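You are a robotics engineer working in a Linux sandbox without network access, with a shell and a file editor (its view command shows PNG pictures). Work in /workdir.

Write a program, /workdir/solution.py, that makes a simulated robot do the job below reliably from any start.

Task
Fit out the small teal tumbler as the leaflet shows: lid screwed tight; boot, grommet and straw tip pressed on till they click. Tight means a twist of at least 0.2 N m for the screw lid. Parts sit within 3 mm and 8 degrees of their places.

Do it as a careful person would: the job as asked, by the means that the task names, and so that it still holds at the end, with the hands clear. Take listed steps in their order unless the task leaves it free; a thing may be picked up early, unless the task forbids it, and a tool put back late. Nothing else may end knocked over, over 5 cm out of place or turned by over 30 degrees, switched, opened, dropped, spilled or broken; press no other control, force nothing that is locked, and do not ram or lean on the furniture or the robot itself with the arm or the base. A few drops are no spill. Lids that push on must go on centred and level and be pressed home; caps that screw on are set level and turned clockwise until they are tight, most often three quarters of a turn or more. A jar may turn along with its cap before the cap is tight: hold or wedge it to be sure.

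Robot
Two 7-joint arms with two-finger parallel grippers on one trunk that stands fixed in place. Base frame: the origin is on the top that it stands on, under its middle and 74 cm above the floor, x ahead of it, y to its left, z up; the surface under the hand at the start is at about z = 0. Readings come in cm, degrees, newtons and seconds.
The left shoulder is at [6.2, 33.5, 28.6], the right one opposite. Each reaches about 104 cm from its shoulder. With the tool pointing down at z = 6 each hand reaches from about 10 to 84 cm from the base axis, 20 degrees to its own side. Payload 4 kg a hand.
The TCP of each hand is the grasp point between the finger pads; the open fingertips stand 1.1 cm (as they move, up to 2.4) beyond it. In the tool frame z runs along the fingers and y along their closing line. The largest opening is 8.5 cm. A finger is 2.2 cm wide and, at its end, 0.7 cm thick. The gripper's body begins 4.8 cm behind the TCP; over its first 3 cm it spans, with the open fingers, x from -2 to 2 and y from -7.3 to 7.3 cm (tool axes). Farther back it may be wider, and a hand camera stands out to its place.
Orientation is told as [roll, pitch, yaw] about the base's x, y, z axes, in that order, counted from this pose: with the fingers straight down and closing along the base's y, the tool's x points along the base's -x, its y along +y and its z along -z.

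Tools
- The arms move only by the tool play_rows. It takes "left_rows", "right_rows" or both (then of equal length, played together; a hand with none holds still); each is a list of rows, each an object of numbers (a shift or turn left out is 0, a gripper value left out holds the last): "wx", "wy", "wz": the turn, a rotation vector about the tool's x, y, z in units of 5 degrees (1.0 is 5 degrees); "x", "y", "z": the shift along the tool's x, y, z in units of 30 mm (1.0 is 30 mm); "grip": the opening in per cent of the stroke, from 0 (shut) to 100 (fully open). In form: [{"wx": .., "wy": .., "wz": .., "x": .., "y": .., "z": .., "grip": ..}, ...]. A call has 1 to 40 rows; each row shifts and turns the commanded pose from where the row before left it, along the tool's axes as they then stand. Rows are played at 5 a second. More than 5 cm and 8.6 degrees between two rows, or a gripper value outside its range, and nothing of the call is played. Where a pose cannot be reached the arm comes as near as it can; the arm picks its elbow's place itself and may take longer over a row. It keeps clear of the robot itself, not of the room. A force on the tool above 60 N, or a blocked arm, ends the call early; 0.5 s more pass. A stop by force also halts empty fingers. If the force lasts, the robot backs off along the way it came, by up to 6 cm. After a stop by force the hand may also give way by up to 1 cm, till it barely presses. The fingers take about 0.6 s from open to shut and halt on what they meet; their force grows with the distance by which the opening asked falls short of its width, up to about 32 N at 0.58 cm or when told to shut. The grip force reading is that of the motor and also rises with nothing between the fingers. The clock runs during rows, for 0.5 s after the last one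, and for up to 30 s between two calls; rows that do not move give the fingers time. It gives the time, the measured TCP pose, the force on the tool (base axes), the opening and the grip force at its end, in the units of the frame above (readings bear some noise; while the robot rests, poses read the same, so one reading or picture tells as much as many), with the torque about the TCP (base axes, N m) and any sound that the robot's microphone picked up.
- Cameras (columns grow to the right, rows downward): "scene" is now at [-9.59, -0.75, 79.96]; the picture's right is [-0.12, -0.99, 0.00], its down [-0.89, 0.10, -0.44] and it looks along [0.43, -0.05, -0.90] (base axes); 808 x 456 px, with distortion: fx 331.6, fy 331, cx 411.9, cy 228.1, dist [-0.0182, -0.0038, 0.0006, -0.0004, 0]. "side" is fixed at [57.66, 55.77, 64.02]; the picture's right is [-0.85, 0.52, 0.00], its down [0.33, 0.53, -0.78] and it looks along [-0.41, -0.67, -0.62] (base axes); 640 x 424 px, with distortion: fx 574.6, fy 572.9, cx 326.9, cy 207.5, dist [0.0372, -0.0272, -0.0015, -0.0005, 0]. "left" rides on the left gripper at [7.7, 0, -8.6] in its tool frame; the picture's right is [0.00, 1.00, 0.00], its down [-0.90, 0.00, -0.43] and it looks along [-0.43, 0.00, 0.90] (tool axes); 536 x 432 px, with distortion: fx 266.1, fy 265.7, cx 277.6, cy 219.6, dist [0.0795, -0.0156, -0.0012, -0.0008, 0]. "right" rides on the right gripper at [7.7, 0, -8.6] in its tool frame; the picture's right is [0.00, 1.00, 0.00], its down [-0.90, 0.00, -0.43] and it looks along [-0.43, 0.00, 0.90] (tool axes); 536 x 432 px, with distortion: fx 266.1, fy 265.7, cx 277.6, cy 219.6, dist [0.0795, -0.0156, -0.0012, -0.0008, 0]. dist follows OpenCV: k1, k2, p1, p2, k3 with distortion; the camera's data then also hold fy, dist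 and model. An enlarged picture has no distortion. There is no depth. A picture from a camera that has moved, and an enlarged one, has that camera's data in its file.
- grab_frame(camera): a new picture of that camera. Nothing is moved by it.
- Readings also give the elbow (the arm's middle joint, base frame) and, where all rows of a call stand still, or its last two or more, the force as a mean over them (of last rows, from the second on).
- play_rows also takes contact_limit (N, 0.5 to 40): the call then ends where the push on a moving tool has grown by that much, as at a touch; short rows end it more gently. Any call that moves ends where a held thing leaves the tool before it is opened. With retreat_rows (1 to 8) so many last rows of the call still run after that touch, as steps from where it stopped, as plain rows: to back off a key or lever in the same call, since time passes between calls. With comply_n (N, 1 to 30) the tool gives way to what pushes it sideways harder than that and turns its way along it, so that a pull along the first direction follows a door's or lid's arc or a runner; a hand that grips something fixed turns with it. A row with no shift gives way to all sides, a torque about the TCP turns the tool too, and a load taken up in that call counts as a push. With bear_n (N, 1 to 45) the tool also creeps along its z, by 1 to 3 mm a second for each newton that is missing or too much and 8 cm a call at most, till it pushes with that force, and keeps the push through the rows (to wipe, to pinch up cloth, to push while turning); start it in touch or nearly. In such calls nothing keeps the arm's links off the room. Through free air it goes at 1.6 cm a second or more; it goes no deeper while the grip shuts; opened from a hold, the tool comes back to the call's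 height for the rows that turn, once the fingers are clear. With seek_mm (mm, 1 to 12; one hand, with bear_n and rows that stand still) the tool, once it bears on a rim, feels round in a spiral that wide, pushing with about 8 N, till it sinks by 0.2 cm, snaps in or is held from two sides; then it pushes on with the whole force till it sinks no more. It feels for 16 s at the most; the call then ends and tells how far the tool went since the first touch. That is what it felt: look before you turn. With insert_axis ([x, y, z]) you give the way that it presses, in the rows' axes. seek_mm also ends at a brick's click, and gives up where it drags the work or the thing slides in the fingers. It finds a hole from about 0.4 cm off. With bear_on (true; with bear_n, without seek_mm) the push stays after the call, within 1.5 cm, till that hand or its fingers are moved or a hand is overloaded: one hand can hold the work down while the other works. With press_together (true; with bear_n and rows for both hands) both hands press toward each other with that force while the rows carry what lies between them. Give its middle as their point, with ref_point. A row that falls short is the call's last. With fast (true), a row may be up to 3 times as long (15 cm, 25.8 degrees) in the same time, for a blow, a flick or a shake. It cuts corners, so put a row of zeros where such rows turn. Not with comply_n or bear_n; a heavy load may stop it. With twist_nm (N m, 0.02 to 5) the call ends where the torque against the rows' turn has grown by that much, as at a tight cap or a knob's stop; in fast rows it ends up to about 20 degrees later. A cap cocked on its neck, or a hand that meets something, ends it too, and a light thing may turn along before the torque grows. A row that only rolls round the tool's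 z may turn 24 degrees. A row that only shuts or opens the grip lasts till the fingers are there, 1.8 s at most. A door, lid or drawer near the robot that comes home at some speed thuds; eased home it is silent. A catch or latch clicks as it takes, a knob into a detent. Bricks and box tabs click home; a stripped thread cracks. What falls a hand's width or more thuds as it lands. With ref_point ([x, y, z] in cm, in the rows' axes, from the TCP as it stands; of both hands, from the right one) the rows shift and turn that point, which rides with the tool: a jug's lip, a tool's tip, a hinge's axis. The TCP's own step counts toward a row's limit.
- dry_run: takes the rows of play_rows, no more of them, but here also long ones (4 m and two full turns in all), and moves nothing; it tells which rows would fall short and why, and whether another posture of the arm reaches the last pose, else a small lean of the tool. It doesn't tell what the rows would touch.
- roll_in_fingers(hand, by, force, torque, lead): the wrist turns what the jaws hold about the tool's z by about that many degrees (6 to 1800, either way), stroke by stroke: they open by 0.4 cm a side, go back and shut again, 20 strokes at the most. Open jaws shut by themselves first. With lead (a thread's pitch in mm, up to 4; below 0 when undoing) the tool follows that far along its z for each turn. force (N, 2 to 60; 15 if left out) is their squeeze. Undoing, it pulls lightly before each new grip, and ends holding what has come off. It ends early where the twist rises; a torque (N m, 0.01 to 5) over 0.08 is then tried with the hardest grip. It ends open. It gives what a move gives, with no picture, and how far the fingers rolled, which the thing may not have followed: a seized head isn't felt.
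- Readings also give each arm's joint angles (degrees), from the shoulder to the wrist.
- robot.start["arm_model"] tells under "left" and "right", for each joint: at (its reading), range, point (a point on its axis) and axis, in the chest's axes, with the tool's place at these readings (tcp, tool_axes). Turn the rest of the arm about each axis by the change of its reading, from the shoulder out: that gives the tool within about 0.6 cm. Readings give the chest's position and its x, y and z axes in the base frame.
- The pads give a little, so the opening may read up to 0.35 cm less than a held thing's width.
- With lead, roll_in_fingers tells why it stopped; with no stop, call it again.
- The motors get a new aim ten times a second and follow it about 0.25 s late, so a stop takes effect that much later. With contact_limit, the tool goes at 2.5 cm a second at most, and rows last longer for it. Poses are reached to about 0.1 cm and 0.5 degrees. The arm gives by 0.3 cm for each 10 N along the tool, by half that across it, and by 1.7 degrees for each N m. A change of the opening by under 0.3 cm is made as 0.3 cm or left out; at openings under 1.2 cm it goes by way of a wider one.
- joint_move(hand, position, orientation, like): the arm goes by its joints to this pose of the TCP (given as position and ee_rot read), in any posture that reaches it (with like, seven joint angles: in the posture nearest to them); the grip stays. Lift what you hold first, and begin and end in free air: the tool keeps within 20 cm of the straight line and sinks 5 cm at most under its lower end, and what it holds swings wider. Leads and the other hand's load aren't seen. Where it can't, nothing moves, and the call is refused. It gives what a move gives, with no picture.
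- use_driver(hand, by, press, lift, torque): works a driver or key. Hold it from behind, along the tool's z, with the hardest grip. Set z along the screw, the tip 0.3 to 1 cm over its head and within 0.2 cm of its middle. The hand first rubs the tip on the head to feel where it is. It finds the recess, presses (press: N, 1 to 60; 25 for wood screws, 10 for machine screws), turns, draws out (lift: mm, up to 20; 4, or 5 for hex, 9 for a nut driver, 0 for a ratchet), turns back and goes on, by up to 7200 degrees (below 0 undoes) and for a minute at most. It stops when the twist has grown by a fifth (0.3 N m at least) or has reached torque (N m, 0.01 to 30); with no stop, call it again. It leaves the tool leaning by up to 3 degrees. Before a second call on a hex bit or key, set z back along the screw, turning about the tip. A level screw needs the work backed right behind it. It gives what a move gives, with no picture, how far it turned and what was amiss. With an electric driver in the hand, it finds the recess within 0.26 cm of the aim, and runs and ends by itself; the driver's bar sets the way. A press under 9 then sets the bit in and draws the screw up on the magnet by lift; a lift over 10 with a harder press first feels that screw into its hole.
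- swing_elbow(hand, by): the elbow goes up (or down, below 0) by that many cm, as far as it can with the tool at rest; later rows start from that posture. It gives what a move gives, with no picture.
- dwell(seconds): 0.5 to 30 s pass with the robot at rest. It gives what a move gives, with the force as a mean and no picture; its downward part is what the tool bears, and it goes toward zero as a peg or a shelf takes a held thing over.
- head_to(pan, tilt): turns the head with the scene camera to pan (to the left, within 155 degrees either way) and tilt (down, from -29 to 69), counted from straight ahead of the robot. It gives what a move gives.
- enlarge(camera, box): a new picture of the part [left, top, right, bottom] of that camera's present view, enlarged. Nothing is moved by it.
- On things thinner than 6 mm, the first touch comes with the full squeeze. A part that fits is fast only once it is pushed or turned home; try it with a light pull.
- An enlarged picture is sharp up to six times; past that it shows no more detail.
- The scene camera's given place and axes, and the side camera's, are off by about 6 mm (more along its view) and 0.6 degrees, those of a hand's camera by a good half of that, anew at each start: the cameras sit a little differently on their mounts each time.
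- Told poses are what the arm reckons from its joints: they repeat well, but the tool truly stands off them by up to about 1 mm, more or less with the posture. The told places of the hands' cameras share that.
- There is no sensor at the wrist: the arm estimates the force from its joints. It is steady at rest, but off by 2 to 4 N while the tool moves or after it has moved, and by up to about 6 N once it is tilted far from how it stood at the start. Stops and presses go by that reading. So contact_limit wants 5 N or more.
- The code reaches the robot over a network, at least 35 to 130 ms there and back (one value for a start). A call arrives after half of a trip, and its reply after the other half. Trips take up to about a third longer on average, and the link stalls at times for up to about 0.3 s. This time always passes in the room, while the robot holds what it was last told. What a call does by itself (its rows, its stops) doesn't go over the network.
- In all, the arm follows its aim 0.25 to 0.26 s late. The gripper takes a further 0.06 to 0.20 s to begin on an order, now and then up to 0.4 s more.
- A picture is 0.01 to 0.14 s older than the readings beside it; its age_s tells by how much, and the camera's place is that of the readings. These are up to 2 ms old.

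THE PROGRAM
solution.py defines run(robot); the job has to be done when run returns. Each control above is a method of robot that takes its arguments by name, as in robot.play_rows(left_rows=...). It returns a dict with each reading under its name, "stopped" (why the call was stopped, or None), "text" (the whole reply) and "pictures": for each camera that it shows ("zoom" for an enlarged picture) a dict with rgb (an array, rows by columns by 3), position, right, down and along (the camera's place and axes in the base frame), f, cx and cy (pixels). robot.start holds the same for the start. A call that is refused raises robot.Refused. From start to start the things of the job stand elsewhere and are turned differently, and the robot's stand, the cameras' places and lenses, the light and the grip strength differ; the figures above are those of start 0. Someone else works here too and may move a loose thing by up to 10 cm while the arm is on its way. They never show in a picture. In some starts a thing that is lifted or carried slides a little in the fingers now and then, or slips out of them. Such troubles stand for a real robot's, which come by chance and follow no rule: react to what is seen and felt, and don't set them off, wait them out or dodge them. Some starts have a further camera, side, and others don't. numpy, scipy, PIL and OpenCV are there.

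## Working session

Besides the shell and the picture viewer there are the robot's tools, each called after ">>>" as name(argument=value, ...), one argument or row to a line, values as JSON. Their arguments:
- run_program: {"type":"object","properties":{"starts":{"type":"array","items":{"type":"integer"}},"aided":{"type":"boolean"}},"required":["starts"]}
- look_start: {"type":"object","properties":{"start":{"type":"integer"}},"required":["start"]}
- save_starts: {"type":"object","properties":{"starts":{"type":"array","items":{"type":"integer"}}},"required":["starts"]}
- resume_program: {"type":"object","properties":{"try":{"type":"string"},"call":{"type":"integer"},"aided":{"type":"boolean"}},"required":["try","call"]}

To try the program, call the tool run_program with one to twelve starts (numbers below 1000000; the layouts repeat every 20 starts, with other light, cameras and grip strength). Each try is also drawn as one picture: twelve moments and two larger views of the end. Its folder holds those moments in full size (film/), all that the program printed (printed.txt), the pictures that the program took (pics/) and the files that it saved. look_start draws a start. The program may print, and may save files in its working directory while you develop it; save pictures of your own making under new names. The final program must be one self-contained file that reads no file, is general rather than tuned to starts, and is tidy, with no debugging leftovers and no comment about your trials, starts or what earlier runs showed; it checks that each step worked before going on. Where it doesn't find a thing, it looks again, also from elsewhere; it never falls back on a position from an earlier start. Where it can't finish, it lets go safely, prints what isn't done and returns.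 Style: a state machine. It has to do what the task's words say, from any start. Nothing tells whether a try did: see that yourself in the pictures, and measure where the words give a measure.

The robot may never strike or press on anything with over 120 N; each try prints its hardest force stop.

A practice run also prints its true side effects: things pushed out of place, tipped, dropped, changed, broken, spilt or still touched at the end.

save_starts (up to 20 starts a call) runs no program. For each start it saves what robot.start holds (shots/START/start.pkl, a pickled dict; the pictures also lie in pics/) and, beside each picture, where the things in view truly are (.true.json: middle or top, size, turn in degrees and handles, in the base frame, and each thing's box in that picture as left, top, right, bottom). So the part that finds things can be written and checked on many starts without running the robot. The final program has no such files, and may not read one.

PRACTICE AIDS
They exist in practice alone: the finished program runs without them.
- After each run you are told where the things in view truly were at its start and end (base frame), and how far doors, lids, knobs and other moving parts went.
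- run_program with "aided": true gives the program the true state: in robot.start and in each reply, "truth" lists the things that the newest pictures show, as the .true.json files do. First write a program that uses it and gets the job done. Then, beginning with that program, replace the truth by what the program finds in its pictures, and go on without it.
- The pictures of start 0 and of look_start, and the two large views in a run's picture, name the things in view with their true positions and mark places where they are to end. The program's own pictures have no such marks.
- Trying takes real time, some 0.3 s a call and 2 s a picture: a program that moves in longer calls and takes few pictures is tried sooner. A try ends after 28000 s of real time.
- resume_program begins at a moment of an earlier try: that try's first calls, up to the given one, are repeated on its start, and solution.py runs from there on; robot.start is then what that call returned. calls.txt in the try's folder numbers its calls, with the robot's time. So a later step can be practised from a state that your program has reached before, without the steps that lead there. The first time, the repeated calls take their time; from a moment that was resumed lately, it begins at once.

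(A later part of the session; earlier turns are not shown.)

```bash
cd /workdir; cat src/40_vision.py src/42_things.py src/44_find.py
```

```text
# --------------------------------------------------------------------------- seeing

BINS = 12       # of the edges' directions
HUES = {'purple': (55., 0.06), 'teal': (148., 0.15), 'pink': (0., 0.12),        # hue, least saturation
        'yellow': (-80., 0.15), 'wood': (-58., 0.08)}


def tints(rgb):
    """The chroma (as complex numbers) and the brightness of a picture, on a log scale."""
    r, g, b = np.moveaxis(np.log(cv2.GaussianBlur(np.asarray(rgb, np.float32), (0, 0), 1.) + 12), -1, 0)
    return (r - g) / 1.414 + 1j * (2 * b - r - g) / 2.449, (r + g + b) / 3


def colour_cast(rgb):
    """The chroma of grey in a picture that shows mostly the table."""
    chroma, light = tints(rgb)
    chroma = chroma[light > np.percentile(light, 40)]
    return np.median(chroma.real) + 1j * np.median(chroma.imag)


def sector(normals):
    """The bins of edges with these normals."""
    return np.round(azimuth(normals) / 180 * BINS).astype(int) % BINS


def told_camera(picture):
    camera = shift(*picture['position'])
    camera[:3, :3] = np.column_stack([picture[axis] for axis in ('right', 'down', 'along')])
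    return camera


class View:
    """An enlarged picture with its camera's pose, its edges and its colours."""

    def __init__(self, picture, camera, cast=0., screens=()):
        self.rgb = np.asarray(picture['rgb'], np.float32)
        self.camera = camera
        self.focal, self.middle = picture['f'], np.array([picture['cx'], picture['cy']])
        self.size = np.array(self.rgb.shape[1::-1])
        self.screens = list(screens)        # bodies that stand in the way
        chroma, light = tints(self.rgb)
        self.chroma, self.light = chroma - cast, light - np.percentile(light, 80)
        self._find_edges()

    @property
    def eye(self):
        return self.camera[:3, 3]

    def _find_edges(self):
        smooth = cv2.GaussianBlur(np.log(self.rgb + 40), (0, 0), 1.2)
        gx, gy = (cv2.Sobel(smooth, -1, dx, 1 - dx) / 8 for dx in (1, 0))
        xx, yy, xy = (cv2.GaussianBlur((a * b).mean(2), (0, 0), 0.7)
                      for a, b in ((gx, gx), (gy, gy), (gx, gy)))
        strength = np.sqrt((xx + yy + np.hypot(xx - yy, 2 * xy)) / 2)
        angle = np.arctan2(2 * xy, xx - yy) / 2
        v, u = np.indices(angle.shape, np.float32)
        before, after = (cv2.remap(strength, u + k * np.cos(angle), v + k * np.sin(angle),
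                                   cv2.INTER_LINEAR, borderMode=cv2.BORDER_REPLICATE) for k in (-1, 1))
        crest = (strength >= before) & (strength > after)
        crest &= strength > max(3.2 * np.median(strength), 0.005)
        _, label, stats, _ = cv2.connectedComponentsWithStats(crest.astype(np.uint8))
        crest &= stats[label, cv2.CC_STAT_AREA] >= 10
        crest[:2, :2] = True
        offset = ((before - after) / np.minimum(before - 2 * strength + after, -1e-9) / 2)[crest].clip(-1, 1)
        across = np.column_stack([np.cos(angle[crest]), np.sin(angle[crest])])
        self.edge_pixels = np.column_stack([u[crest], v[crest]]) + offset[:, None] * across
        self.edge_tree = cKDTree(self._keys(self.edge_pixels, across))
        blank = np.ones((BINS,) + crest.shape, np.uint8)
        blank[:, crest] = np.abs(wrap(angle[crest] / np.pi * BINS - np.arange(BINS)[:, None], BINS)) > 1.1
        self.edge_distance = np.stack([cv2.distanceTransform(layer, cv2.DIST_L2, 3) for layer in blank])

    @staticmethod
    def _keys(pixels, across):
        double = 2 * np.arctan2(across[:, 1], across[:, 0])
        return np.column_stack([pixels, 4 * np.cos(double), 4 * np.sin(double)])

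    def project(self, points):
        local = (points - self.eye) @ self.camera[:3, :3]
        return self.middle + self.focal * local[..., :2] / np.maximum(local[..., 2:], 1e-3)

    def rays(self, pixels):
        slopes = (np.asarray(pixels, float) - self.middle) / self.focal
        return np.concatenate([slopes, np.ones_like(slopes[..., :1])], -1) @ self.camera[:3, :3].T

    def at_height(self, pixels, z):
        rays = self.rays(pixels)
        return self.eye + rays * (z - self.eye[2]) / rays[..., 2:]

    def scale(self, point):
        """Pixels for each cm at that point."""
        return self.focal / max((point - self.eye) @ self.camera[:3, 2], 1.)

    def inside(self, pixels):
        return np.all((pixels > 3) & (pixels < self.size - 4), -1)

    def likeness(self, colour):
        """How much each pixel looks like that colour, from 0 to 1."""
        if colour == 'dark':
            return np.clip(-self.light / 0.3, 0, 1)
        if colour == 'white':
            return np.clip(self.light / 0.3 + 2.4, 0, 1) * np.clip(3 - np.abs(self.chroma) / 0.06, 0, 1)
        hue, least = HUES[colour]
        chroma = self.chroma * np.exp(-1j * np.radians(hue))
        return np.clip((chroma.real - 1.4 * np.abs(chroma.imag)) / least, 0, 1)

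    def outline(self, bodies, spacing):
        """The edges that the bodies turn to the camera: points, pixels, the pixels' normals, weights."""
        rows = np.concatenate([body.outline(self.eye, spacing) for body in bodies])
        rows = rows[in_sight(rows[:, :3] + 0.02 * rows[:, 6:9], self.eye, bodies)]
        pixels = self.project(rows[:, :3])
        along = unit(self.project(rows[:, :3] + 0.01 * rows[:, 3:6]) - pixels)
        return rows[:, :3], pixels, along[:, ::-1] * [1, -1], rows[:, 9]

    def shows(self, points, screens):
        seen = self.inside(self.project(points))
        seen[seen] = in_sight(points[seen] + 0.05 * unit(self.eye - points[seen]), self.eye, self.screens + screens)
        return seen

    def flow(self, points, axes):
        """How the points' pixels move with a small shift and turn about the given axes."""
        lever = points - axes[:3, 3]
        moves = [np.broadcast_to(a, points.shape) for a in axes[:3, :3].T]
        moves += [np.cross(a, lever) for a in axes[:3, :3].T]
        here = self.project(points)
        return np.stack([(self.project(points + 1e-3 * m) - here) / 1e-3 for m in moves], -1)

    def lookup(self, image, pixels, *layer):
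        u, v = ((pixels[..., k] + 0.5).clip(0, self.size[k] - 1).astype(int) for k in (0, 1))
        return image[(*layer, v, u)]


class Fit:
    """Fits the pose of bodies (a list, or a list for each view) to the edges in some views.

    The pose may leave its first guess by shifts along, and turns about, the given axes;
    slack holds the likely size of each (three in cm, three in degrees)."""

    def __init__(self, bodies, guess, views, axes, slack, screens=()):
        self.bodies, self.guess, self.views, self.axes = bodies, guess, views, axes
        self.screens = list(screens)
        self.slack = np.maximum(np.r_[slack[:3], np.radians(slack[3:])], 1e-5)
        self.step = np.zeros(6)
        self.score = 0.         # the share of the visible outline that lies on edges
        self.shown = 0.         # the share of the outline that is visible
        self.support = 0        # how much of the pictures' edges it explains

    @property
    def pose(self):
        return self.axes @ nudge(self.step) @ inv(self.axes) @ self.guess

    def bodies_in(self, view):
        return moved(self.bodies[view] if isinstance(self.bodies, dict) else self.bodies, self.pose)

    def _outlines(self, spacing):
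        axes = self.axes @ shift(*self.step[:3])
        outlines, self.shown = [], 0.
        for view in self.views:
            outline = view.outline(self.bodies_in(view), spacing / view.scale(axes[:3, 3]))
            seen = view.shows(outline[0], self.screens)
            if seen.any():
                points, pixels, across, weight = (values[seen] for values in outline)
                rarity = (np.bincount(sector(across))[sector(across)] + 4.) ** -0.75    # short edges count, too
                outlines.append((view, pixels, across, weight * rarity / rarity.mean(), view.flow(points, axes)))
                self.shown = max(self.shown, seen.mean())
        return outlines

    def search(self, tries=3000):
        """Looks for the best pose anywhere within the slack, from coarse to fine."""
        chance = np.random.default_rng(0)
        outlines = self._outlines(7.)
        if not outlines:
            return self
        reach = np.sqrt(np.mean(np.concatenate([np.sum(o[4] ** 2, 1) for o in outlines]), 0))
        blur = np.clip(np.max(reach * self.slack) / 9, 2.5, 9.)
        steps = chance.uniform(-2, 2, (tries, 6)) * self.slack - self.step
        steps[0] = 0
        while True:
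            score = 0
            for view, pixels, across, weight, flow in outlines:
                some = np.argsort(chance.random(len(weight)) / weight)[:160]
                distance = view.lookup(view.edge_distance, pixels[some] + np.tensordot(steps, flow[some], (1, 2)),
                                       sector(across[some]))
                score = score + np.average(np.exp(-0.5 * (distance / blur) ** 2), 1, weight[some]) / len(outlines)
            score -= 0.004 * np.sum(((self.step + steps) / self.slack) ** 2, 1)
            best = steps[np.argsort(-score)[:40]]
            if blur < 1.3:
                self.step = self.step + best[0]
                return self
            spread = np.minimum(blur / np.maximum(reach, 1e-6), self.slack / 2)
            steps = np.concatenate([best, (best[:, None] + chance.normal(size=(40, 20, 6)) * spread).reshape(-1, 6)])
            blur *= 0.7

    def polish(self):
        """Draws the outline onto the nearest edges, and scores how much of it lies on one."""
        for tolerance in (3., 2., 1.2):
            outlines = self._outlines(5.)
            if not outlines:
                return self
            change = np.zeros(6)
            for _ in range(4):
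                normal, pull = np.diag(self.slack ** -2), -(self.step + change) / self.slack ** 2
                found = total = self.support = 0
                for view, pixels, across, weight, flow in outlines:
                    here = pixels + flow @ change
                    distance, index = view.edge_tree.query(view._keys(here, across))
                    miss = np.sum((view.edge_pixels[index] - here) * across, 1)
                    trust = weight * np.exp(-0.5 * (distance / (1.5 * tolerance)) ** 2 - 0.5 * (miss / tolerance) ** 2)
                    slope = np.einsum('ni,nij->nj', across, flow)
                    normal += slope.T @ (slope * trust[:, None]) / 4
                    pull += slope.T @ (miss * trust) / 4
                    met = (distance < 3) & (np.abs(miss) < 1.8)
                    found, total = found + weight @ met, total + weight.sum()
                    self.support += len(np.unique(view.edge_pixels[index[met]] // 5 @ [1, 1000]))
                change += np.linalg.solve(normal, pull)
            self.step = self.step + change
        self.score = found / (total + 5)
        return self


# --------------------------------------------------------------------------- the things of the job

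BOARD_TOP = 1.8


class Thing:
    """Something to look for, in a frame whose z points up when it stands as it should.

    colour is that of the first body. rests lists the ways it may lie, as (tilt, roll). It looks the
    same after a turn of period degrees about z; None means that it is round."""

    def __init__(self, name, colour, bodies, solids, rests=((0, 0),), period=None, stand=None):
        self.name, self.colour, self.bodies, self.shell = name, colour, bodies, solids
        self.rests, self.period = rests, period
        self.stand = stand              # its height when it sits in its holder on a board
        self.hull = np.concatenate([body.outline(eye, 0.3)[:, :3] for body in bodies for eye in 99 * np.eye(3)])
        self.centre = (self.hull.min(0) + self.hull.max(0)) / 2
        self.radius = norm(self.hull - self.centre, axis=1).max()
        self.skin = bodies[0].skin(self.radius / 12 if colour == 'dark' else min(self.radius / 6, 0.4))
        self.pose = None

    def middle(self, pose=None):
        return carry(self.pose if pose is None else pose, self.centre[None])[0]

    def heights(self, pose):
        return carry(pose, self.hull)[:, 2]

    def solids(self):
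        return moved(self.shell, self.pose)

    def figure(self):
        return moved(self.bodies, self.pose)

    def attitudes(self, rests, step=14.):
        """Its orientations in those rests, turned every way about the vertical."""
        for tilt, roll in rests:
            sweep = 360 * abs(np.sin(np.radians(tilt))) if self.period is None else 360
            span = self.period if self.period and tilt % 180 == 0 else 360
            for heading in np.linspace(0, span, max(1, round(sweep * span / 360 / step)), endpoint=False):
                yield turn('z', heading) @ turn('y', tilt) @ turn('z', roll)


def figures(things):
    return [body for thing in things for body in thing.figure()]


class Grasp:
    """Ways to take a part across its axis.

    The fingertips go reach cm past the axis point at the given height, or past a point that lies ahead
    of it along the pads, or aside from it along the closing line. The tool comes down the axis, or leans
    by one of the tilts about its closing line. With the tilts among fits, it can put the part in its place."""

    def __init__(self, width, height, reach, tilts, fits=(), spins=range(0, 360, 15), ahead=0., aside=0.,
                 margin=1.6, cost=0.):
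        self.width, self.opening, self.by_wall = width, min(width + margin, STROKE), aside > 0
        choices = spins, sorted({sign * tilt for tilt in tilts for sign in (1, -1)}), sorted({-ahead, 0., ahead})
        spin_angle, tilt, ahead = (values.ravel() for values in np.meshgrid(*choices))
        self.tools = (turn('z', spin_angle) @ shift(0, aside, height) @ turn('y', tilt) @ HANG
                      @ shift(ahead, 0, reach - fingertip(width)))
        self.fits = np.isin(np.abs(tilt), fits)
        self.costs = cost + self.fits * (tilt / 25) ** 2 + 3 * np.abs(ahead)


class Part(Thing):
    """A thing that goes onto the tumbler, with its origin at the height seat."""

    def __init__(self, *description, seat, grasps, click=None, slant=0., reversible=False, soft=False, **more):
        super().__init__(*description, **more)
        self.seat, self.grasps = seat, grasps
        self.click = click              # for a push fit: the radius at which to press on its top
        self.slant = slant              # at which it is hooked over the neck
        self.reversible = reversible    # may it go on either way up?
        self.soft = soft                # does it squash in the grip?
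        self.top = self.hull[:, 2].max()
        self.fitted = False
        self.balls = np.concatenate([cover(solid) for solid in self.shell])

    def ways_up(self):
        """The changes of its frame that leave it looking the same and fit to go on."""
        return [np.eye(4)] + [shift(z=self.top) @ turn('x', 180)] * self.reversible

    def in_holder(self):
        level = self.stand and abs(self.pose[2, 2]) > 0.98
        return bool(level) and abs(self.middle()[2] - self.centre[2] - self.stand) < 0.4


def cover(solid):
    """Balls that roughly fill a cylinder."""
    radius, half = solid.half
    size = min(radius, half)
    ring = spin(np.tile([radius - size, 0.], (10, 1)), np.arange(10) * np.pi / 5)[:10 if radius > half else 1]
    levels = np.linspace(size - half, half - size, int((half - size) / size * 1.5) + 1 + (half > size))
    centres = carry(solid.pose, np.concatenate([ring + level * UP for level in levels]))
    return np.column_stack([centres, np.full(len(centres), size)])


def lying(*tilts):
    return [(tilt, 0) for tilt in tilts]


def make_parts():
    """The parts in the leaflet's order."""
    across_ring = (-30, -15, 0, 15, 30, 150, 165, 180, 195, 210)
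    across_petals = range(0, 360, 60)
    petal = Lathe((0, .09), (.47, .09), (.62, .24), (.62, .86), (.47, 1.01), (0, 1.01))
    petals = [petal.moved(turn('z', angle) @ shift(1.32)) for angle in across_petals]
    return [
        Part('boot', 'purple',
             [Lathe((0, 0), (3.15, 0), (3.27, .12), (3.27, 2.55), (3.07, 2.55), (2.95, 2.43), (2.95, .4), (0, .4))],
             [rod(3.25, 0, 2.6)], rests=lying(0, 180, 25, 90), seat=0., soft=True,
             grasps=[Grasp(6.4, 1.5, .6, (0, 20, 180), fits=(0, 20)), Grasp(6.4, 1.3, .6, (90,), cost=1)]),
        Part('tumbler', 'teal',
             [Lathe((0, 0), (2.7, 0), (2.9, .2), (2.9, 10.6), (0, 10.6)),
              Lathe((2.25, 10.6), (2.56, 10.6), (2.56, 12.58), (2.44, 12.7), (2.25, 12.7))],
             [rod(2.88, 0, 10.7), rod(2.58, 10.7, 12.7)], rests=lying(90, 0, 180), seat=.4, click=2.4,
             grasps=[Grasp(5.15, 11.7, .8, (0,), fits=(0,), margin=2.2), Grasp(5.7, 1.2, .8, (180,), margin=2.)]
             + [Grasp(5.7, height, reach, (70, 90, 110), cost=abs(height - 6) / 2 + (1 - reach))
                for height in (3, 4.5, 6, 7.5) for reach in (1., .5)]),
        Part('handle', 'purple',
             [Lathe((2.74, 0), (3.12, 0), (3.12, .68), (2.64, .68), (2.64, .1))]
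             + tube(.39, (3.1, 0, .34), (4.8, 0, .34), (5.47, 0, -.3), (5.47, 0, -4.15), (4.69, 0, -5.75)),
             [rod(3.12, 0, .65), rod(.4, -5.9, .7, 5.4), rod(.7, -.05, .7, 4.1)],
             rests=[(180, 0), (-37, 0), (90, 60), (90, -60)], period=360, stand=8.6, seat=11.1, slant=8.,
             grasps=[Grasp(6.2, .33, .65, (0, 20, 40, 160, 180), fits=(0, 20), spins=across_ring, margin=1.5),
                     Grasp(6.2, .33, .15, range(0, 181, 15), margin=1.3, cost=1),
                     Grasp(.7, .33, .15, (0, 20, 40, 140, 160, 180), aside=2.8, cost=4)]),
        Part('seal', 'white',
             [Lathe((1.79, 0), (2., 0), (2.15, .15), (2.15, .62), (2.59, .62), (2.59, .85), (1.79, .85))],
             [rod(2.58, 0, .85)], rests=lying(0, 180, 25, 155), stand=2.52, seat=12.5,
             grasps=[Grasp(1.1, .6, .22, (0, 15, 30), fits=(0, 15), aside=2., margin=1.4),
                     Grasp(1.1, .45, .25, (150, 165, 180), aside=2., margin=1.4)]),
        Part('lid', 'purple',
             [Lathe((2.62, 0), (2.98, 0), (2.98, 1.78), (2.86, 1.9), (.81, 1.9), (.71, 1.8), (.71, 1.5), (2.62, 1.5))],
             [rod(2.95, 0, 1.9)], rests=lying(0, 30, 180, 150, 90), seat=11.9,
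             grasps=[Grasp(5.85, 1.1, .5, (0, 15, 30, 60, 90, 120, 150, 180), fits=(0, 15, 30)),
                     Grasp(5.85, 1.3, .2, (0, 15, 30), fits=(0, 15, 30), cost=1)]),
        Part('grommet', 'white',
             [Lathe((.43, 0), (.54, 0), (.64, .1), (.64, .61), (1.1, .61), (1.1, 1.43), (1., 1.53), (.63, 1.53),
                    (.43, 1.33))],
             [rod(1.08, .6, 1.53), rod(.63, 0, .6)], rests=lying(0, 51, 180, 90, 130), stand=1.2, seat=13.2,
             click=.85, soft=True,
             grasps=[Grasp(2.1, 1.1, .3, (0, 15), fits=(0, 15), ahead=.45, margin=1.4),
                     Grasp(2.1, 1.1, .1, (0, 15, 30), fits=(0, 15, 30), ahead=.45, margin=1.2, cost=.7),
                     Grasp(1.25, .3, .25, (150, 165, 180), ahead=.4, margin=1.4),
                     Grasp(2.1, 1.05, .35, range(45, 181, 15), ahead=.55, margin=1.2, cost=1)]),
        Part('straw', 'pink',
             [Lathe((.29, 0), (.33, 0), (.4, .07), (.4, 17.73), (.33, 17.8), (.29, 17.8))],
             [rod(.4, 0, 17.8)], rests=lying(90, 78), stand=.2, seat=1.2, reversible=True,
             grasps=[Grasp(.8, 16.3, .9, (0,), fits=(0,), margin=1.8)]
             + [Grasp(.8, height, .25, (70, 90, 110), cost=abs(height - 11) / 6) for height in (2, 5, 8, 11, 13)]),
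        Part('daisy', 'white',
             petals + [Lathe((.57, 0), (.84, 0), (.9, .06), (.9, 1.04), (.84, 1.1), (.57, 1.1), (.45, .98), (.45, .12))],
             [rod(1.85, 0, 1.1)], rests=[(0, 0), (30, 0), (30, 30), (90, 30)], period=60, stand=2.6, seat=14.7,
             reversible=True,
             grasps=[Grasp(3.5, .55, .6, (0, 20), fits=(0, 20), spins=across_petals),
                     Grasp(3.5, .55, .35, (0, 20, 45, 90), fits=(0, 20), spins=across_petals, cost=.7)]),
        Part('tip', 'yellow',
             [Lathe((.42, 0), (.65, 0), (.65, 1.), (.52, 2.62), (.27, 2.62), (.27, 1.), (.42, 1.))],
             [rod(.65, 0, 2.62)], rests=lying(0, 90, 180), stand=2.6, seat=18., click=0.,
             grasps=[Grasp(1.27, 1.3, .5, (0, 20), fits=(0, 20)),
                     Grasp(1.2, 1.8, .25, (0,), fits=(0,), cost=1),
                     Grasp(1.3, .1, .45, (90,)), Grasp(1.3, .5, .3, (120, 135, 160, 180)),
                     Grasp(1.25, 1.2, .3, range(45, 136, 15), ahead=.6, margin=1.2, cost=2)]),
    ]


def make_fixtures():
    """The things that stay where they are: two boards, the handle's post and the leaflet."""
    boards = [Thing('board', 'dark', [Block(width / 2, 11., BOARD_TOP / 2).moved(shift(z=BOARD_TOP / 2))],
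                    [Solid(shift(z=BOARD_TOP / 2), (width / 2, 11., BOARD_TOP / 2))], period=180)
              for width in (19., 18.)]
    post = Thing('post', 'wood', [drum(2.9, 0, 6.8), drum(2.3, 6.8, 7.3)], [rod(2.9, 0, 7.3)])
    sheet = turn('y', 32.) @ shift(z=15.5)
    leaflet = Thing('leaflet', 'white', [Block(14.85, 21., .1).moved(sheet @ shift(z=.8) @ turn('y', -90))],
                    [Solid(sheet @ shift(5.), (5., 21., 15.5))], period=360)
    return boards, post, leaflet


# --------------------------------------------------------------------------- finding

def slide(view, thing, poses, allowed):
    """Slides the thing's outline, in each of the poses, over the view.

    allowed(points, pose) tells where its middle may be. Yields scores with the best poses."""
    likeness = view.likeness(thing.colour)
    size = thing.radius * view.scale(view.at_height(view.size / 2, BOARD_TOP))
    blur = np.clip(0.06 * size, 1.5, 7.)
    stride, border = int(blur + 0.5), int(1.6 * size) + 1
    layers = np.concatenate([np.maximum(0, 1 - view.edge_distance / (3 * blur)), likeness[None]], dtype=np.float32)
    layers = np.pad(layers, ((0, 0), (border, border), (border, border)))
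    strides = np.array([1, layers.shape[2]])
    likely = (cv2.blur(likeness, (border, border)) > 0.02) & (view.edge_distance.min(0) < 0.8 * size)
    pixels = stride * np.argwhere(likely[::stride, ::stride])[:, ::-1]
    cells = (pixels // (0.15 * view.focal)) @ [1, 1000]
    sample = thing.skin[::len(thing.skin) // 60 + 1]

    def gather(anchors, offsets, layer):
        offsets = np.clip(np.round(offsets), -border, border).astype(int) + border
        return layers.ravel()[(anchors @ strides)[:, None] + offsets @ strides + layer * layers[0].size]

    for pose in poses:
        centre = thing.middle(pose)
        spots = view.at_height(pixels, centre[2])
        free = allowed(spots, pose)
        for cell in np.unique(cells[free]):
            here = np.flatnonzero(free & (cells == cell))
            middle = spots[here].mean(0)
            placed = shift(*middle - centre) @ pose
            bodies, origin = moved(thing.bodies, placed), view.project(middle)
            _, outline, across, weight = view.outline(bodies, thing.radius / 5)
            some = slice(None, None, len(outline) // 50 + 1)
            edges = gather(pixels[here], outline[some] - origin, sector(across[some]))
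            skin = carry(placed, sample)
            tint = gather(pixels[here], view.project(skin[in_sight(skin, view.eye, bodies)]) - origin, BINS)
            score = edges @ weight[some] / weight[some].sum() * (0.4 + 0.6 * tint.sum(1) / max(tint.shape[1], 1))
            yield score.max(), shift(*spots[here[np.argmax(score)]] - centre) @ pose


def colouring(view, thing, pose, screens):
    """The share of the thing's visible surface that has its colour."""
    skin = carry(pose, thing.skin)
    skin = skin[view.shows(skin, moved(thing.bodies, pose) + screens)]
    return view.lookup(view.likeness(thing.colour), view.project(skin)).sum() / max(len(skin), 1)


def refit(thing, pose, views, slack, screens=(), tries=1000, enough=0.6):
    """Fits a thing near the pose, with slack in the base's axes.

    The fit's merit tells how well it matches; it is lower unless enough of the thing shows."""
    axes = shift(*thing.middle(pose))
    fit = Fit(thing.bodies, pose, views, axes, slack, screens).search(tries).polish()
    tint = np.mean([colouring(view, thing, fit.pose, fit.screens) for view in views])
    fit.merit = fit.score * (0.5 + 0.5 * tint) * min(1., fit.shown / enough)
    return fit


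def find(thing, views, poses, allowed, slacks, screens=(), count=4):
    """The best few fits of a thing in the views, best first."""
    guesses = [(score, pose, view) for view in views for score, pose in slide(view, thing, poses, allowed)]
    kept = []
    for _, pose, view in sorted(guesses, key=lambda guess: -guess[0]):
        if len(kept) < count and not any(alike(thing, pose, other) for other, _ in kept):
            kept.append((pose, view))
    fits = [refit(thing, pose, [view], slack, screens) for pose, view in kept for slack in slacks]
    return sorted(fits, key=lambda fit: -fit.merit * fit.support ** 0.5)


def aim_bow(handle, pose, view, screens):
    """The handle's pose, turned about its ring to where the view shows its bow; None if it shows none."""
    bow, screens = handle.bodies[1:], screens + moved(handle.bodies[:1], pose)
    skin, purple = np.concatenate([body.skin(0.3) for body in bow]), view.likeness('purple')

    def tint(turned):
        points = carry(turned, skin)
        points = points[view.shows(points, screens + moved(bow, turned))]
        return view.lookup(purple, view.project(points)).sum() / (len(points) + 15)

    poses = sorted(pose @ turn('z', np.arange(0., 360., 6.)), key=tint)[-14:]
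    fits = [Fit(bow, turned, [view], pose, (.03, .03, .03, .5, .5, 3.), screens).search(200).polish()
            for turned in poses]
    best = max(fits, key=lambda fit: fit.score * tint(fit.pose) * min(fit.shown, 0.5))
    return best.pose if best.score * tint(best.pose) > 0.2 and best.shown > 0.2 else None


def alike(thing, a, b):
    apart = thing.middle(a) - thing.middle(b)
    close = norm(apart) < max(1.5, thing.radius / 2) and abs(apart[2]) < 1.2
    turned = thing.period and abs(wrap(azimuth((inv(a) @ b)[:3, 0]), thing.period)) > 35
    return close and between(a[:3, 2], b[:3, 2]) < 22 and not turned
```

```bash
cd /workdir; cat src/46_room.py src/50_arm.py
```

```text
# --------------------------------------------------------------------------- what is where

ROUGH = (.5, .5, .3, 8., 8., 8.)        # slack of a fit after a search, and ...
LEVEL = (.4, .4, .3, .4, .4, 8.)        # ... of one whose thing lies level


class Room:
    """All that the robot knows of the table."""

    def __init__(self):
        self.parts = make_parts()
        self.named = {part.name: part for part in self.parts}
        self.boards, self.post, self.leaflet = make_fixtures()
        self.fixtures = self.boards + [self.post, self.leaflet]
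        self.holders = {}               # pegs and rails, by the part that was seen on them
        self.mistakes = []              # (part, place) where a closer look showed nothing
        self.placed = None              # a part on the tumbler that is not yet found to sit right

    def known(self, but=()):
        return [thing for thing in self.fixtures + self.parts if thing.pose is not None and thing not in but]

    def fitted(self):
        return [part for part in self.parts if part.fitted]

    def stack(self):
        return [part for part in self.parts if part.fitted or part is self.placed]

    def solids(self, but=()):
        bounds = [Solid(shift(0, 72, 50), (100, 10, 50)), Solid(shift(76, 0, 50), (10, 100, 50))]
        holders = [solid for part, solid in self.holders.items() if part not in but]
        return bounds + holders + [solid for thing in self.known(but) for solid in thing.solids()]

    def screens(self, but=()):
        return figures(thing for thing in self.known(but) if thing is not self.leaflet)

    @staticmethod
    def trunk(side=None):
        """The robot's own stand, head post and shoulders, without the shoulder on that side."""
        return ([Solid(shift(-1, 0, 6), (9, 3, 6)), rod(5, 0, 6),
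                 rod(2.5, 0, 72).moved(shift(z=11) @ turn('y', -11))]
                + [rod(6, 0, 35, 6, 33 * sign) for name, sign in SIDES.items() if name != side])

    def off_boards(self, points):
        """How far the points lie outside the boards, seen from above; below 0 over one."""
        flat = [Solid(board.pose, (*board.shell[0].half[:2], 999)) for board in self.boards]
        return np.min([solid.distance(points) for solid in flat], 0)

    def on_table(self, points):
        """Which points lie within the arms' range and not under the leaflet."""
        sheet = (points - self.leaflet.pose[:3, 3]) @ self.leaflet.pose[:3, :3]
        hidden = (sheet[:, 0] > 1 + 0.6 * points[:, 2]) & (np.abs(sheet[:, 1]) < 23)
        return (points[:, 0] > 6) & (points[:, 0] < 58) & (np.abs(points[:, 1]) < 52) & ~hidden

    # ---- the furniture

    def find_fixtures(self, view):
        """Looks for the boards, the post and the leaflet in a view of the whole table."""
        def in_range(points, pose):
            return (points[:, 0] > 8) & (points[:, 0] < 80) & (np.abs(points[:, 1]) < 52)

        def clear_of_boards(points, pose):
            taken = [board.pose[:2, 3] for board in self.boards if board.pose is not None]
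            return in_range(points, pose) & np.all([norm(points[:, :2] - at, axis=1) > 16 for at in taken], 0)

        for least in (0.3, 0.4):
            for thing in self.fixtures:
                thing.pose = None
            for board in self.boards:
                self._place(board, view, list(board.attitudes(board.rests, 8.)), clear_of_boards, least)
            self.register(view)
        self._place(self.leaflet, view, turn('z', np.arange(-36., 37., 6.)), in_range, 0.4)
        self._place(self.post, view, [shift(z=BOARD_TOP)], lambda points, pose: self.off_boards(points) < 0, 0.15)

    def _place(self, thing, view, poses, allowed, least):
        fits = find(thing, [view], poses, allowed, [(1., 1., .1, .3, .3, 5.)], count=3)
        if not fits or fits[0].merit < least:
            raise Trouble(f'the {thing.name} is not in sight')
        thing.pose = upright(fits[0].pose, poses[0][2, 3])

    def register(self, view):
        """Corrects the scene camera's place by the things whose places are known."""
        fit = Fit(self.screens(), np.eye(4), [view], view.camera, (.6, .6, 1.5, .4, .4, .4)).search().polish()
        view.camera = inv(fit.pose) @ view.camera

    def review(self, view, centre, but):
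        """Corrects the places of the things around a point by a hand camera's view."""
        for thing in self.known(but + self.stack()):
            if min(solid.distance(centre) for solid in thing.solids()) < 12:
                fit = refit(thing, thing.pose, [view], (.9, .9, .02, .1, .1, 1.5), self.screens([thing]))
                if fit.score > 0.55 and fit.shown > 0.2:
                    change = fit.pose @ inv(thing.pose)
                    thing.pose = fit.pose
                    if thing in self.holders:
                        self.holders[thing] = self.holders[thing].moved(change)

    def crowding(self, points, radius, but):
        """How unfit places on the table are for a thing that needs that much room; 0 is good."""
        gaps = [solid.distance(points + height * UP) - wanted for solid in self.solids(but) + self.trunk()
                for height, wanted in ((1.5, radius), (8., radius + 4))]
        gaps += [norm(points - part.middle(), axis=-1) - radius - 8 for part in self.known(but + self.fixtures)
                 if part.heights(part.pose).min() < 0.6]
        return np.maximum(0, -np.min(gaps, 0))

    def free_spot(self, radius, but, near=(26., 0.)):
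        """The place on the table, near the given one, with most room for a thing."""
        points = np.array([(x, y, 0.) for x in range(17, 42) for y in range(-30, 31)])
        return points[np.argmin(self.crowding(points, radius, but) + norm(points[:, :2] - near, axis=1) / 15)]

    # ---- the tumbler with what is on it

    def cup(self, parts):
        """The parts up to the grommet as one thing."""
        parts = parts[1:2] + parts[:1] + parts[2:6]
        pose = shift(*self.named['boot'].pose[:3, 3])
        cup = Thing('tumbler', parts[0].colour, moved(figures(parts), inv(pose)), [],
                    period=360 if self.named['handle'] in parts else None)
        cup.pose = pose
        return cup

    def move_cup(self, change):
        for part in self.stack():
            part.pose = change @ part.pose

    def find_cup(self, views):
        """Looks for the tumbler anywhere in the views. Tells whether it is there."""
        cup = self.cup(self.stack())
        fits = find(cup, views, self.resting(cup, cup.rests), lambda points, pose: self.may_lie(cup, points, pose),
                    [LEVEL], self.screens(self.parts), count=6)
        if not fits or fits[0].merit < 0.3:
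            return False
        level = BOARD_TOP * (self.off_boards(fits[0].pose[:3, 3]) < 0)
        self.move_cup(upright(fits[0].pose, level) @ inv(cup.pose))
        return True

    # ---- the loose parts

    def may_lie(self, thing, points, pose):
        """At which points the thing may be, at the height of that pose."""
        off = self.off_boards(points)
        return self.on_table(points) & (off < 1.5 if thing.heights(pose).min() > 0.1 else off > -1.5)

    def resting(self, part, rests):
        """The part's poses, at the origin, on the table, on a board and in its holder."""
        poses = [shift(z=part.stand) @ pose for pose in part.attitudes(lying(0))] if part.stand else []
        for pose in part.attitudes(rests):
            poses += [shift(z=level - part.heights(pose).min()) @ pose for level in (0, BOARD_TOP)]
        return poses

    def look_for(self, part, views, rests, near=None, count=4):
        """The best fit of a loose part, if any; near limits the search to (point, distance)."""
        def allowed(points, pose):
            free = self.may_lie(part, points, pose)
            if near:
                return free & (norm(points[:, :2] - near[0][:2], axis=1) < near[1])
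            for other in self.known(self.fixtures + [part]):
                if other.colour == part.colour:
                    free &= norm(points - other.middle(), axis=1) > min(part.radius, other.radius)
            for place in (place for mistaken, place in self.mistakes if mistaken is part):
                free &= norm(points[:, :2] - place[:2], axis=1) > 2
            return free

        screens = self.screens([part])
        fits = find(part, views, self.resting(part, rests), allowed, [LEVEL, ROUGH], screens, count)
        if fits and part.name == 'handle':
            pose = aim_bow(part, fits[0].pose, fits[0].views[0], screens)
            if pose is not None:
                return refit(part, pose, fits[0].views, (.1, .1, .1, 1., 1., 1.), screens)
        return fits[0] if fits else None

    def survey(self, views, parts):
        """Looks for these parts on the whole table: first as they usually lie, then any way up."""
        for part in parts:
            part.pose = None
        for count, least in ((1, 0.55), (None, 0.3)):
            fits = {part: self.look_for(part, views, part.rests[:count], count=3) for part in parts if part.pose is None}
            for part in sorted((p for p in fits if fits[p]), key=lambda p: -fits[p].merit):
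                middle = part.middle(fits[part].pose)
                if any(other.colour == part.colour and norm(other.middle() - middle) < 2.5 for other in self.known()):
                    fits[part] = self.look_for(part, views, part.rests[:count], count=3)
                if fits[part] and fits[part].merit > least:
                    self.note(part, self.settled(part, fits[part]))

    def settled(self, part, fit):
        """The pose, along the fit's line of sight, in which the part best rests on something."""
        middle = part.middle(fit.pose)
        pose, sight = levelled(fit.pose, middle, 6.), middle - fit.views[0].eye
        off, on_end = self.off_boards(middle), abs(pose[2, 2]) > 0.999
        levels = {BOARD_TOP: off < 1.5, 0.: off > -min(part.radius, 1.5)}
        if on_end and part.stand:
            levels = {**(levels if (0, 0) in part.rests else {}), part.stand: off < 0}
        choices = [(fit.merit - 0.08, fit.pose)]
        for level in (level for level, possible in levels.items() if possible):
            rise = level - part.heights(pose).min()
            rested = refit(part, shift(*sight * rise / sight[2]) @ pose, fit.views, at_rest(pose, .15), fit.screens, 500)
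            choices.append((rested.merit + 0.08 * (level == part.stand), rested.pose))
        return max(choices, key=lambda choice: choice[0])[1]

    def note(self, part, pose):
        """Keeps a loose part's pose, and the holder that it shows to be there."""
        part.pose = pose
        if part.in_holder() and BOARD_TOP < part.stand < 4:
            self.holders[part] = rod(min(part.radius, 2.), 0, part.stand + 0.8, *pose[:2, 3])


def levelled(pose, pivot, limit=4.):
    """The pose, set exactly on end or on its side if it nearly is."""
    error = wrap(between(pose[:3, 2], UP), 90.)
    correction = np.radians(error) * unit(np.cross(pose[:3, 2], UP)) * (abs(error) < limit)
    return nudge(np.r_[pivot, correction]) @ shift(*-pivot) @ pose


def at_rest(pose, play):
    """The slack of a fit whose thing rests at the pose's height."""
    tilt = 0.03 if abs(wrap(between(pose[:3, 2], UP), 90.)) < 0.5 else 2.
    return play, play, 0.01, tilt, tilt, 2.


def upright(pose, height):
    """The level pose at that height that is nearest to the given one."""
    return shift(*pose[:2, 3], height) @ turn('z', azimuth(pose[:3, 0]))


# --------------------------------------------------------------------------- moving

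class Link:
    """The robot, with its newest readings."""

    def __init__(self, robot):
        self.robot = robot
        self.readings = dict(robot.start)
        self.clicks = 0

    def call(self, control, **arguments):
        try:
            reply = getattr(self.robot, control)(**arguments)
        except self.robot.Refused as refusal:
            raise Trouble(f'{control} was refused: {refusal}') from None
        self.readings.update(reply)
        self.clicks += any('heard' in line and ('snap' in line or 'click' in line)
                           for line in reply['text'].splitlines())
        return reply


class Camera:
    """One of the robot's cameras, with its colour cast and the error of its mount."""

    def __init__(self, link, name):
        self.link, self.name = link, name
        picture = link.call('grab_frame', camera=name)['pictures'][name]
        self.focal, self.middle = picture['f'], np.array([picture['cx'], picture['cy']])
        self.size = np.array(np.shape(picture['rgb'])[1::-1]) - 1
        self.cast = colour_cast(picture['rgb'])
        self.first_place = told_camera(picture)
        self.error = np.eye(4)

    def look(self, place, points, zoom, screens=()):
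        """A view that holds the points, enlarged by zoom at most, from the camera's present place."""
        local = carry(inv(place), np.asarray(points, float))
        pixels = np.clip(self.middle + self.focal * local[:, :2] / np.maximum(local[:, 2:], 1.), 0, self.size)
        low, high = pixels.min(0), pixels.max(0)
        span = self.size * np.clip(np.max((high - low) / self.size), 1 / zoom, 1)
        corner = np.clip((low + high - span) / 2, 0, self.size - span)
        box = [int(value) for value in (*corner, *corner + span)]
        picture = self.link.call('enlarge', camera=self.name, box=box)['pictures']['zoom']
        return View(picture, told_camera(picture) @ self.error, self.cast, screens)


def around(points, margin):
    """The points with a margin on every side."""
    return (np.reshape(points, (-1, 1, 3)) + margin * np.r_[np.eye(3), -np.eye(3)]).reshape(-1, 3)


class Arm:
    """One arm: its readings, what it carries, and the moves it can make."""

    def __init__(self, link, side, room):
        self.link, self.side, self.room = link, side, room
        self.other = None
        self.aim = self.pose            # the commanded pose
        self.part = None                # what the fingers hold ...
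        self.hold = None                # ... its pose in the tool frame ...
        self.grasp = None               # ... and how it was taken
        self.camera = self.mount = None
        self.chance = np.random.default_rng(1)
        self.whim = 0.                  # how much chance has a say in the choice of a posture

    def reading(self, name):
        return np.array(self.link.readings[f'{self.side}_{name}'])

    @property
    def pose(self):
        pose = shift(*self.reading('position'))
        pose[:3, :3] = Rotation.from_euler('xyz', self.reading('ee_rot'), degrees=True).as_matrix()
        return pose @ HANG

    @property
    def joints(self):
        return wrap(self.reading('joint angles'))

    @property
    def opening(self):
        return float(self.reading('opening'))

    # ---- looking

    def calibrate(self):
        """Finds how the hand camera truly sits, from the finger pads at three openings."""
        self.camera = Camera(self.link, self.side)
        self.mount = inv(self.pose) @ self.camera.first_place
        pads = {}
        for opening in (1.5, 5., STROKE):
            edges = pad_edges(self.grip(opening)).moved(self.pose)
            corners = around(carry(edges.pose, edges.starts), 0.9)
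            pads[self.camera.look(self.pose @ self.mount, corners, 3.)] = [edges]
        camera = next(iter(pads)).camera
        fit = Fit(pads, np.eye(4), list(pads), camera, (.3, .3, .35, .3, .3, .3)).search().polish().polish()
        if fit.score > 0.6:
            self.camera.error = inv(camera) @ inv(fit.pose) @ camera

    def fingers(self):
        return moved(finger_blocks(self.opening), self.pose)

    def look(self, points, zoom=3.):
        return self.camera.look(self.pose @ self.mount, points, zoom, self.fingers() + self.other.fingers())

    def load(self):
        """The held part's bodies as they are now."""
        squash = np.diag([1., min(1., self.opening / self.grasp.width) if self.part.soft else 1., 1., 1.])
        return moved(self.part.bodies, self.pose @ squash @ self.hold)

    def holds(self):
        """Do the fingers feel the part between them?"""
        least = self.grasp.width * (0.5 if self.part.soft else 0.7) - 0.1
        return least < self.opening < self.grasp.width + 0.55

    def see_hold(self, view, play=(.15, .08, .01), whole=True):
        """Measures how the part sits in the fingers: nearly as before, unless it is seen to have slid."""
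        axes = self.pose @ shift(z=fingertip(self.opening) - 0.6)
        steady, slid = (Fit(self.load(), np.eye(4), [view], axes, slack).search().polish()
                        for slack in ((*play, 1., 1., 2.), (.6, .15, .7, 5., 12., 8.)))
        fit = slid if whole and slid.score > steady.score + 0.08 else steady
        if fit.score < 0.4:
            raise Trouble(f'the {self.part.name} is not seen in the fingers')
        self.hold = inv(self.pose) @ fit.pose @ self.pose @ self.hold

    def load_points(self):
        return around(carry(self.pose @ self.hold, self.part.hull), 0.8)

    # ---- planning

    def tool_balls(self, opening=None):
        """The hand with its load, or the empty hand at the given opening."""
        if opening is not None:
            return hand_balls(opening)
        balls = hand_balls(self.opening)
        if self.part:
            balls = np.concatenate([balls, place_balls(self.hold, self.part.balls)])
        return balls

    def body_balls(self):
        return np.concatenate([place_balls(self.pose, self.tool_balls()),
                               link_balls(self.side, self.joints)])

    def link_gap(self, joints, solids):
        return gap_to_solids(link_balls(self.side, joints), solids + self.room.trunk(self.side))

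    def postures(self, poses, solids):
        """For each run of tool poses (n x m x 4 x 4): the best joints at its first pose, and
        the cost of going through it with that swing of the elbow."""
        joints = inverse(self.side, poses[:, :, None], SWINGS)
        cost = strain(joints).max(1) + ((SWINGS - 20) / 60) ** 2
        cost[np.abs(np.diff(joints, axis=1)).max((1, 3), initial=0) > 100] = np.inf
        cost += np.maximum(0, 4 - self.link_gap(joints, solids).min(1)) ** 4 / 16
        cost += self.whim * self.chance.random(cost.shape[:1] + (1,))
        best = np.argmin(cost, 1)
        rows = np.arange(len(poses))
        return joints[rows, 0, best], cost[rows, best]

    def gaps(self, joints, solids):
        """How far the arm and its load keep from everything, in each posture."""
        tool = place_balls(forward(self.side, joints)[2], self.tool_balls())
        whole = np.concatenate([tool, link_balls(self.side, joints)], -2)
        return np.min([gap_to_solids(tool, solids + self.room.trunk()),
                       self.link_gap(joints, solids),
                       gap_to_balls(whole, self.other.body_balls()) - 1.], 0)

    def waypoints(self, start, goal):
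        """Postures that may lie on the way: above both ends, between them, at rest, and some by chance."""
        def raised(joints, by):
            choice = inverse(self.side, shift(z=by) @ forward(self.side, joints)[2], SWINGS)
            return choice[np.argmin(np.abs(choice - joints).sum(1) + strain(choice))]

        ends = [raised(joints, by) for joints in (start, goal) for by in (3, 7, 12, 18, 25)]
        middles = [raised(start + (goal - start) * t, by) for t in (0.3, 0.5, 0.7) for by in (5, 12, 20)]
        chances = [middles[4] + self.chance.normal(0, spread, 7) for spread in range(10, 70)]
        postures = np.array(ends + middles + [self.rest_joints()] + chances)
        return postures[np.isfinite(strain(postures))]

    def route(self, goal):
        """Postures that lead to the goal by the shortest way with room to spare."""
        solids = self.room.solids()
        nodes = np.concatenate([[self.joints, goal], self.waypoints(self.joints, goal)])
        gaps = self.gaps(nodes, solids)
        tips = forward(self.side, nodes)[2][:, :3, 3]
        lengths = 10 + norm(tips[:, None] - tips, axis=-1) + np.abs(nodes[:, None] - nodes).max(-1) / 4

        @functools.cache
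        def spare(a, b):
            """The largest margin, growing from the gaps at both ends, that a straight way keeps."""
            way = np.linspace(nodes[a], nodes[b], int(np.abs(nodes[b] - nodes[a]).max() / 2.5) + 2)
            from_ends = norm(forward(self.side, way)[2][:, None, :3, 3] - tips[:2], axis=-1)
            gap = self.gaps(way, solids)
            return np.maximum(gap, 20 * np.max((gap[:, None] - gaps[:2] + 0.3) / (from_ends + 1e-3), 1)).min()

        for margin in (3., 2., 1.) if gaps[1] > -1 else ():
            usable = gaps >= np.minimum(margin, gaps[:2].min() - 0.3)
            graph = lengths * usable * usable[:, None]
            for _ in range(120):
                previous = dijkstra(graph, indices=1, return_predecessors=True)[1]
                if previous[0] < 0:
                    break
                stops = [0]
                while stops[-1] != 1:
                    stops.append(previous[stops[-1]])
                blocked = [leg for leg in zip(stops, stops[1:]) if spare(*sorted(leg)) < margin]
                if not blocked:
                    return list(nodes[stops[1:]])
                for a, b in blocked:
                    graph[a, b] = graph[b, a] = 0
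        raise Trouble(f'the {self.side} arm finds no free way')

    def rest_joints(self):
        tool = shift(34, 45 * SIDES[self.side], 47) @ turn('z', 180) @ HANG
        return inverse(self.side, tool, np.array(10.))

    # ---- acting

    def travel(self, joints, pose=None):
        """Goes by the joints to a posture in free air; pose is the tool's exact pose there."""
        stops = [self.joints] + self.route(joints)
        way = [a + (b - a) * t for a, b in zip(stops, stops[1:])
               for t in np.linspace(0, 1, int(np.abs(b - a).max() / 45) + 2)[1:]]
        for index, posture in enumerate(way):
            last = index == len(way) - 1 and pose is not None
            self.aim = pose if last else forward(self.side, posture)[2]
            with warnings.catch_warnings():
                warnings.simplefilter('ignore')
                angles = Rotation.from_matrix((self.aim @ HANG)[:3, :3]).as_euler('xyz', degrees=True)
            reply = self.link.call('joint_move', hand=self.side, position=self.aim[:3, 3].tolist(),
                                   orientation=angles.tolist(), like=posture.tolist())
            if reply['stopped']:
                self.aim = self.pose
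                raise Trouble(f'the {self.side} arm was stopped: {reply["stopped"]}')

    def rest(self):
        if norm(self.pose[:3, 3] - forward(self.side, self.rest_joints())[2][:3, 3]) > 3:
            self.travel(self.rest_joints())

    def play(self, rows, **options):
        return self.link.call('play_rows', **{f'{self.side}_rows': rows}, **options)

    def glide(self, goal, step=2.5, angle=7., **options):
        """Moves the tool in a straight line. Returns the last reply."""
        change = inv(self.aim) @ goal
        twist = Rotation.from_matrix(change[:3, :3]).as_rotvec()
        count = int(max(norm(change[:3, 3]) / step,
                        np.degrees(norm(twist)) / angle)) + 1
        rows = []
        for k in range(count):
            along = Rotation.from_rotvec(-twist * k / count).apply(change[:3, 3]) / count / 3
            values = np.concatenate([along, np.degrees(twist) / count / 5])
            rows.append(dict(zip(('x', 'y', 'z', 'wx', 'wy', 'wz'), values.tolist())))
        rows.append({'x': 0.})
        for first in range(0, len(rows), 40):
            reply = self.play(rows[first:first + 40], **options)
            if reply['stopped'] or 'out of reach' in reply['text']:
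                self.aim = self.pose
                return reply
        self.aim = goal
        return reply

    def grip(self, opening):
        """Opens or shuts the fingers. Returns the opening that they come to."""
        self.play([{'grip': float(np.clip(opening / STROKE * 100, 0, 100))}])
        return self.opening

    def feel(self, goal, step, limit=6.):
        """Moves toward the goal till something holds the tool up twice over. Tells whether it did."""
        while True:
            before = self.pose[:3, 3]
            if not self.glide(goal, step=step, contact_limit=limit)['stopped']:
                return False
            if norm(self.pose[:3, 3] - before) < 0.12:
                return True

    def move(self, goal, **options):
        """Like glide, but the goal has to be reached."""
        reply = self.glide(goal, **options)
        if norm(self.pose[:3, 3] - goal[:3, 3]) > 0.6:
            raise Trouble(f'the {self.side} hand fell short: {reply["stopped"] or "out of reach"}')

    def poise(self, goal, point):
        """Comes down on a goal so that a point of the tool is truly over its aim.

        Returns the shift by which the aims have to lie aside for that."""
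        aside = np.zeros(2)
        for height in (0.5, 0.25, 0.):
            self.move(shift(*aside, height) @ goal)
            aside += 0.7 * (carry(goal, point[None]) - carry(self.pose, point[None]))[0, :2]
        return shift(*aside)

    def take(self, part, grasp, hold):
        """Shuts the fingers on a part."""
        self.part, self.grasp, self.hold = part, grasp, hold
        self.grip(0)
        if not self.holds():
            self.let_go()
            raise Trouble(f'the fingers missed the {part.name}')

    def let_go(self):
        if self.grasp.by_wall:          # a pad wedges in a ring unless it slides along the wall
            self.grip(self.opening + 0.5)
            self.glide(shift(z=-0.55) @ self.aim, step=0.2, contact_limit=12)
        self.part = None
        self.grip(self.grasp.opening)

    def back_off(self, distance):
        """Draws the hand back along its fingers."""
        self.glide(self.aim @ shift(z=-distance), step=1.5)

    def retreat(self):
        """Draws the hand, with what it holds, into free air."""
        for _ in range(8):
            balls = place_balls(self.pose, self.tool_balls())
            if min(gap_to_solids(balls, self.room.solids()), gap_to_balls(balls, self.other.body_balls())) > 1.5:
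                return
            way = UP if self.part else -self.pose[:3, 2]
            self.feel(shift(*2.5 * way) @ self.pose, 0.5, 12.)
```

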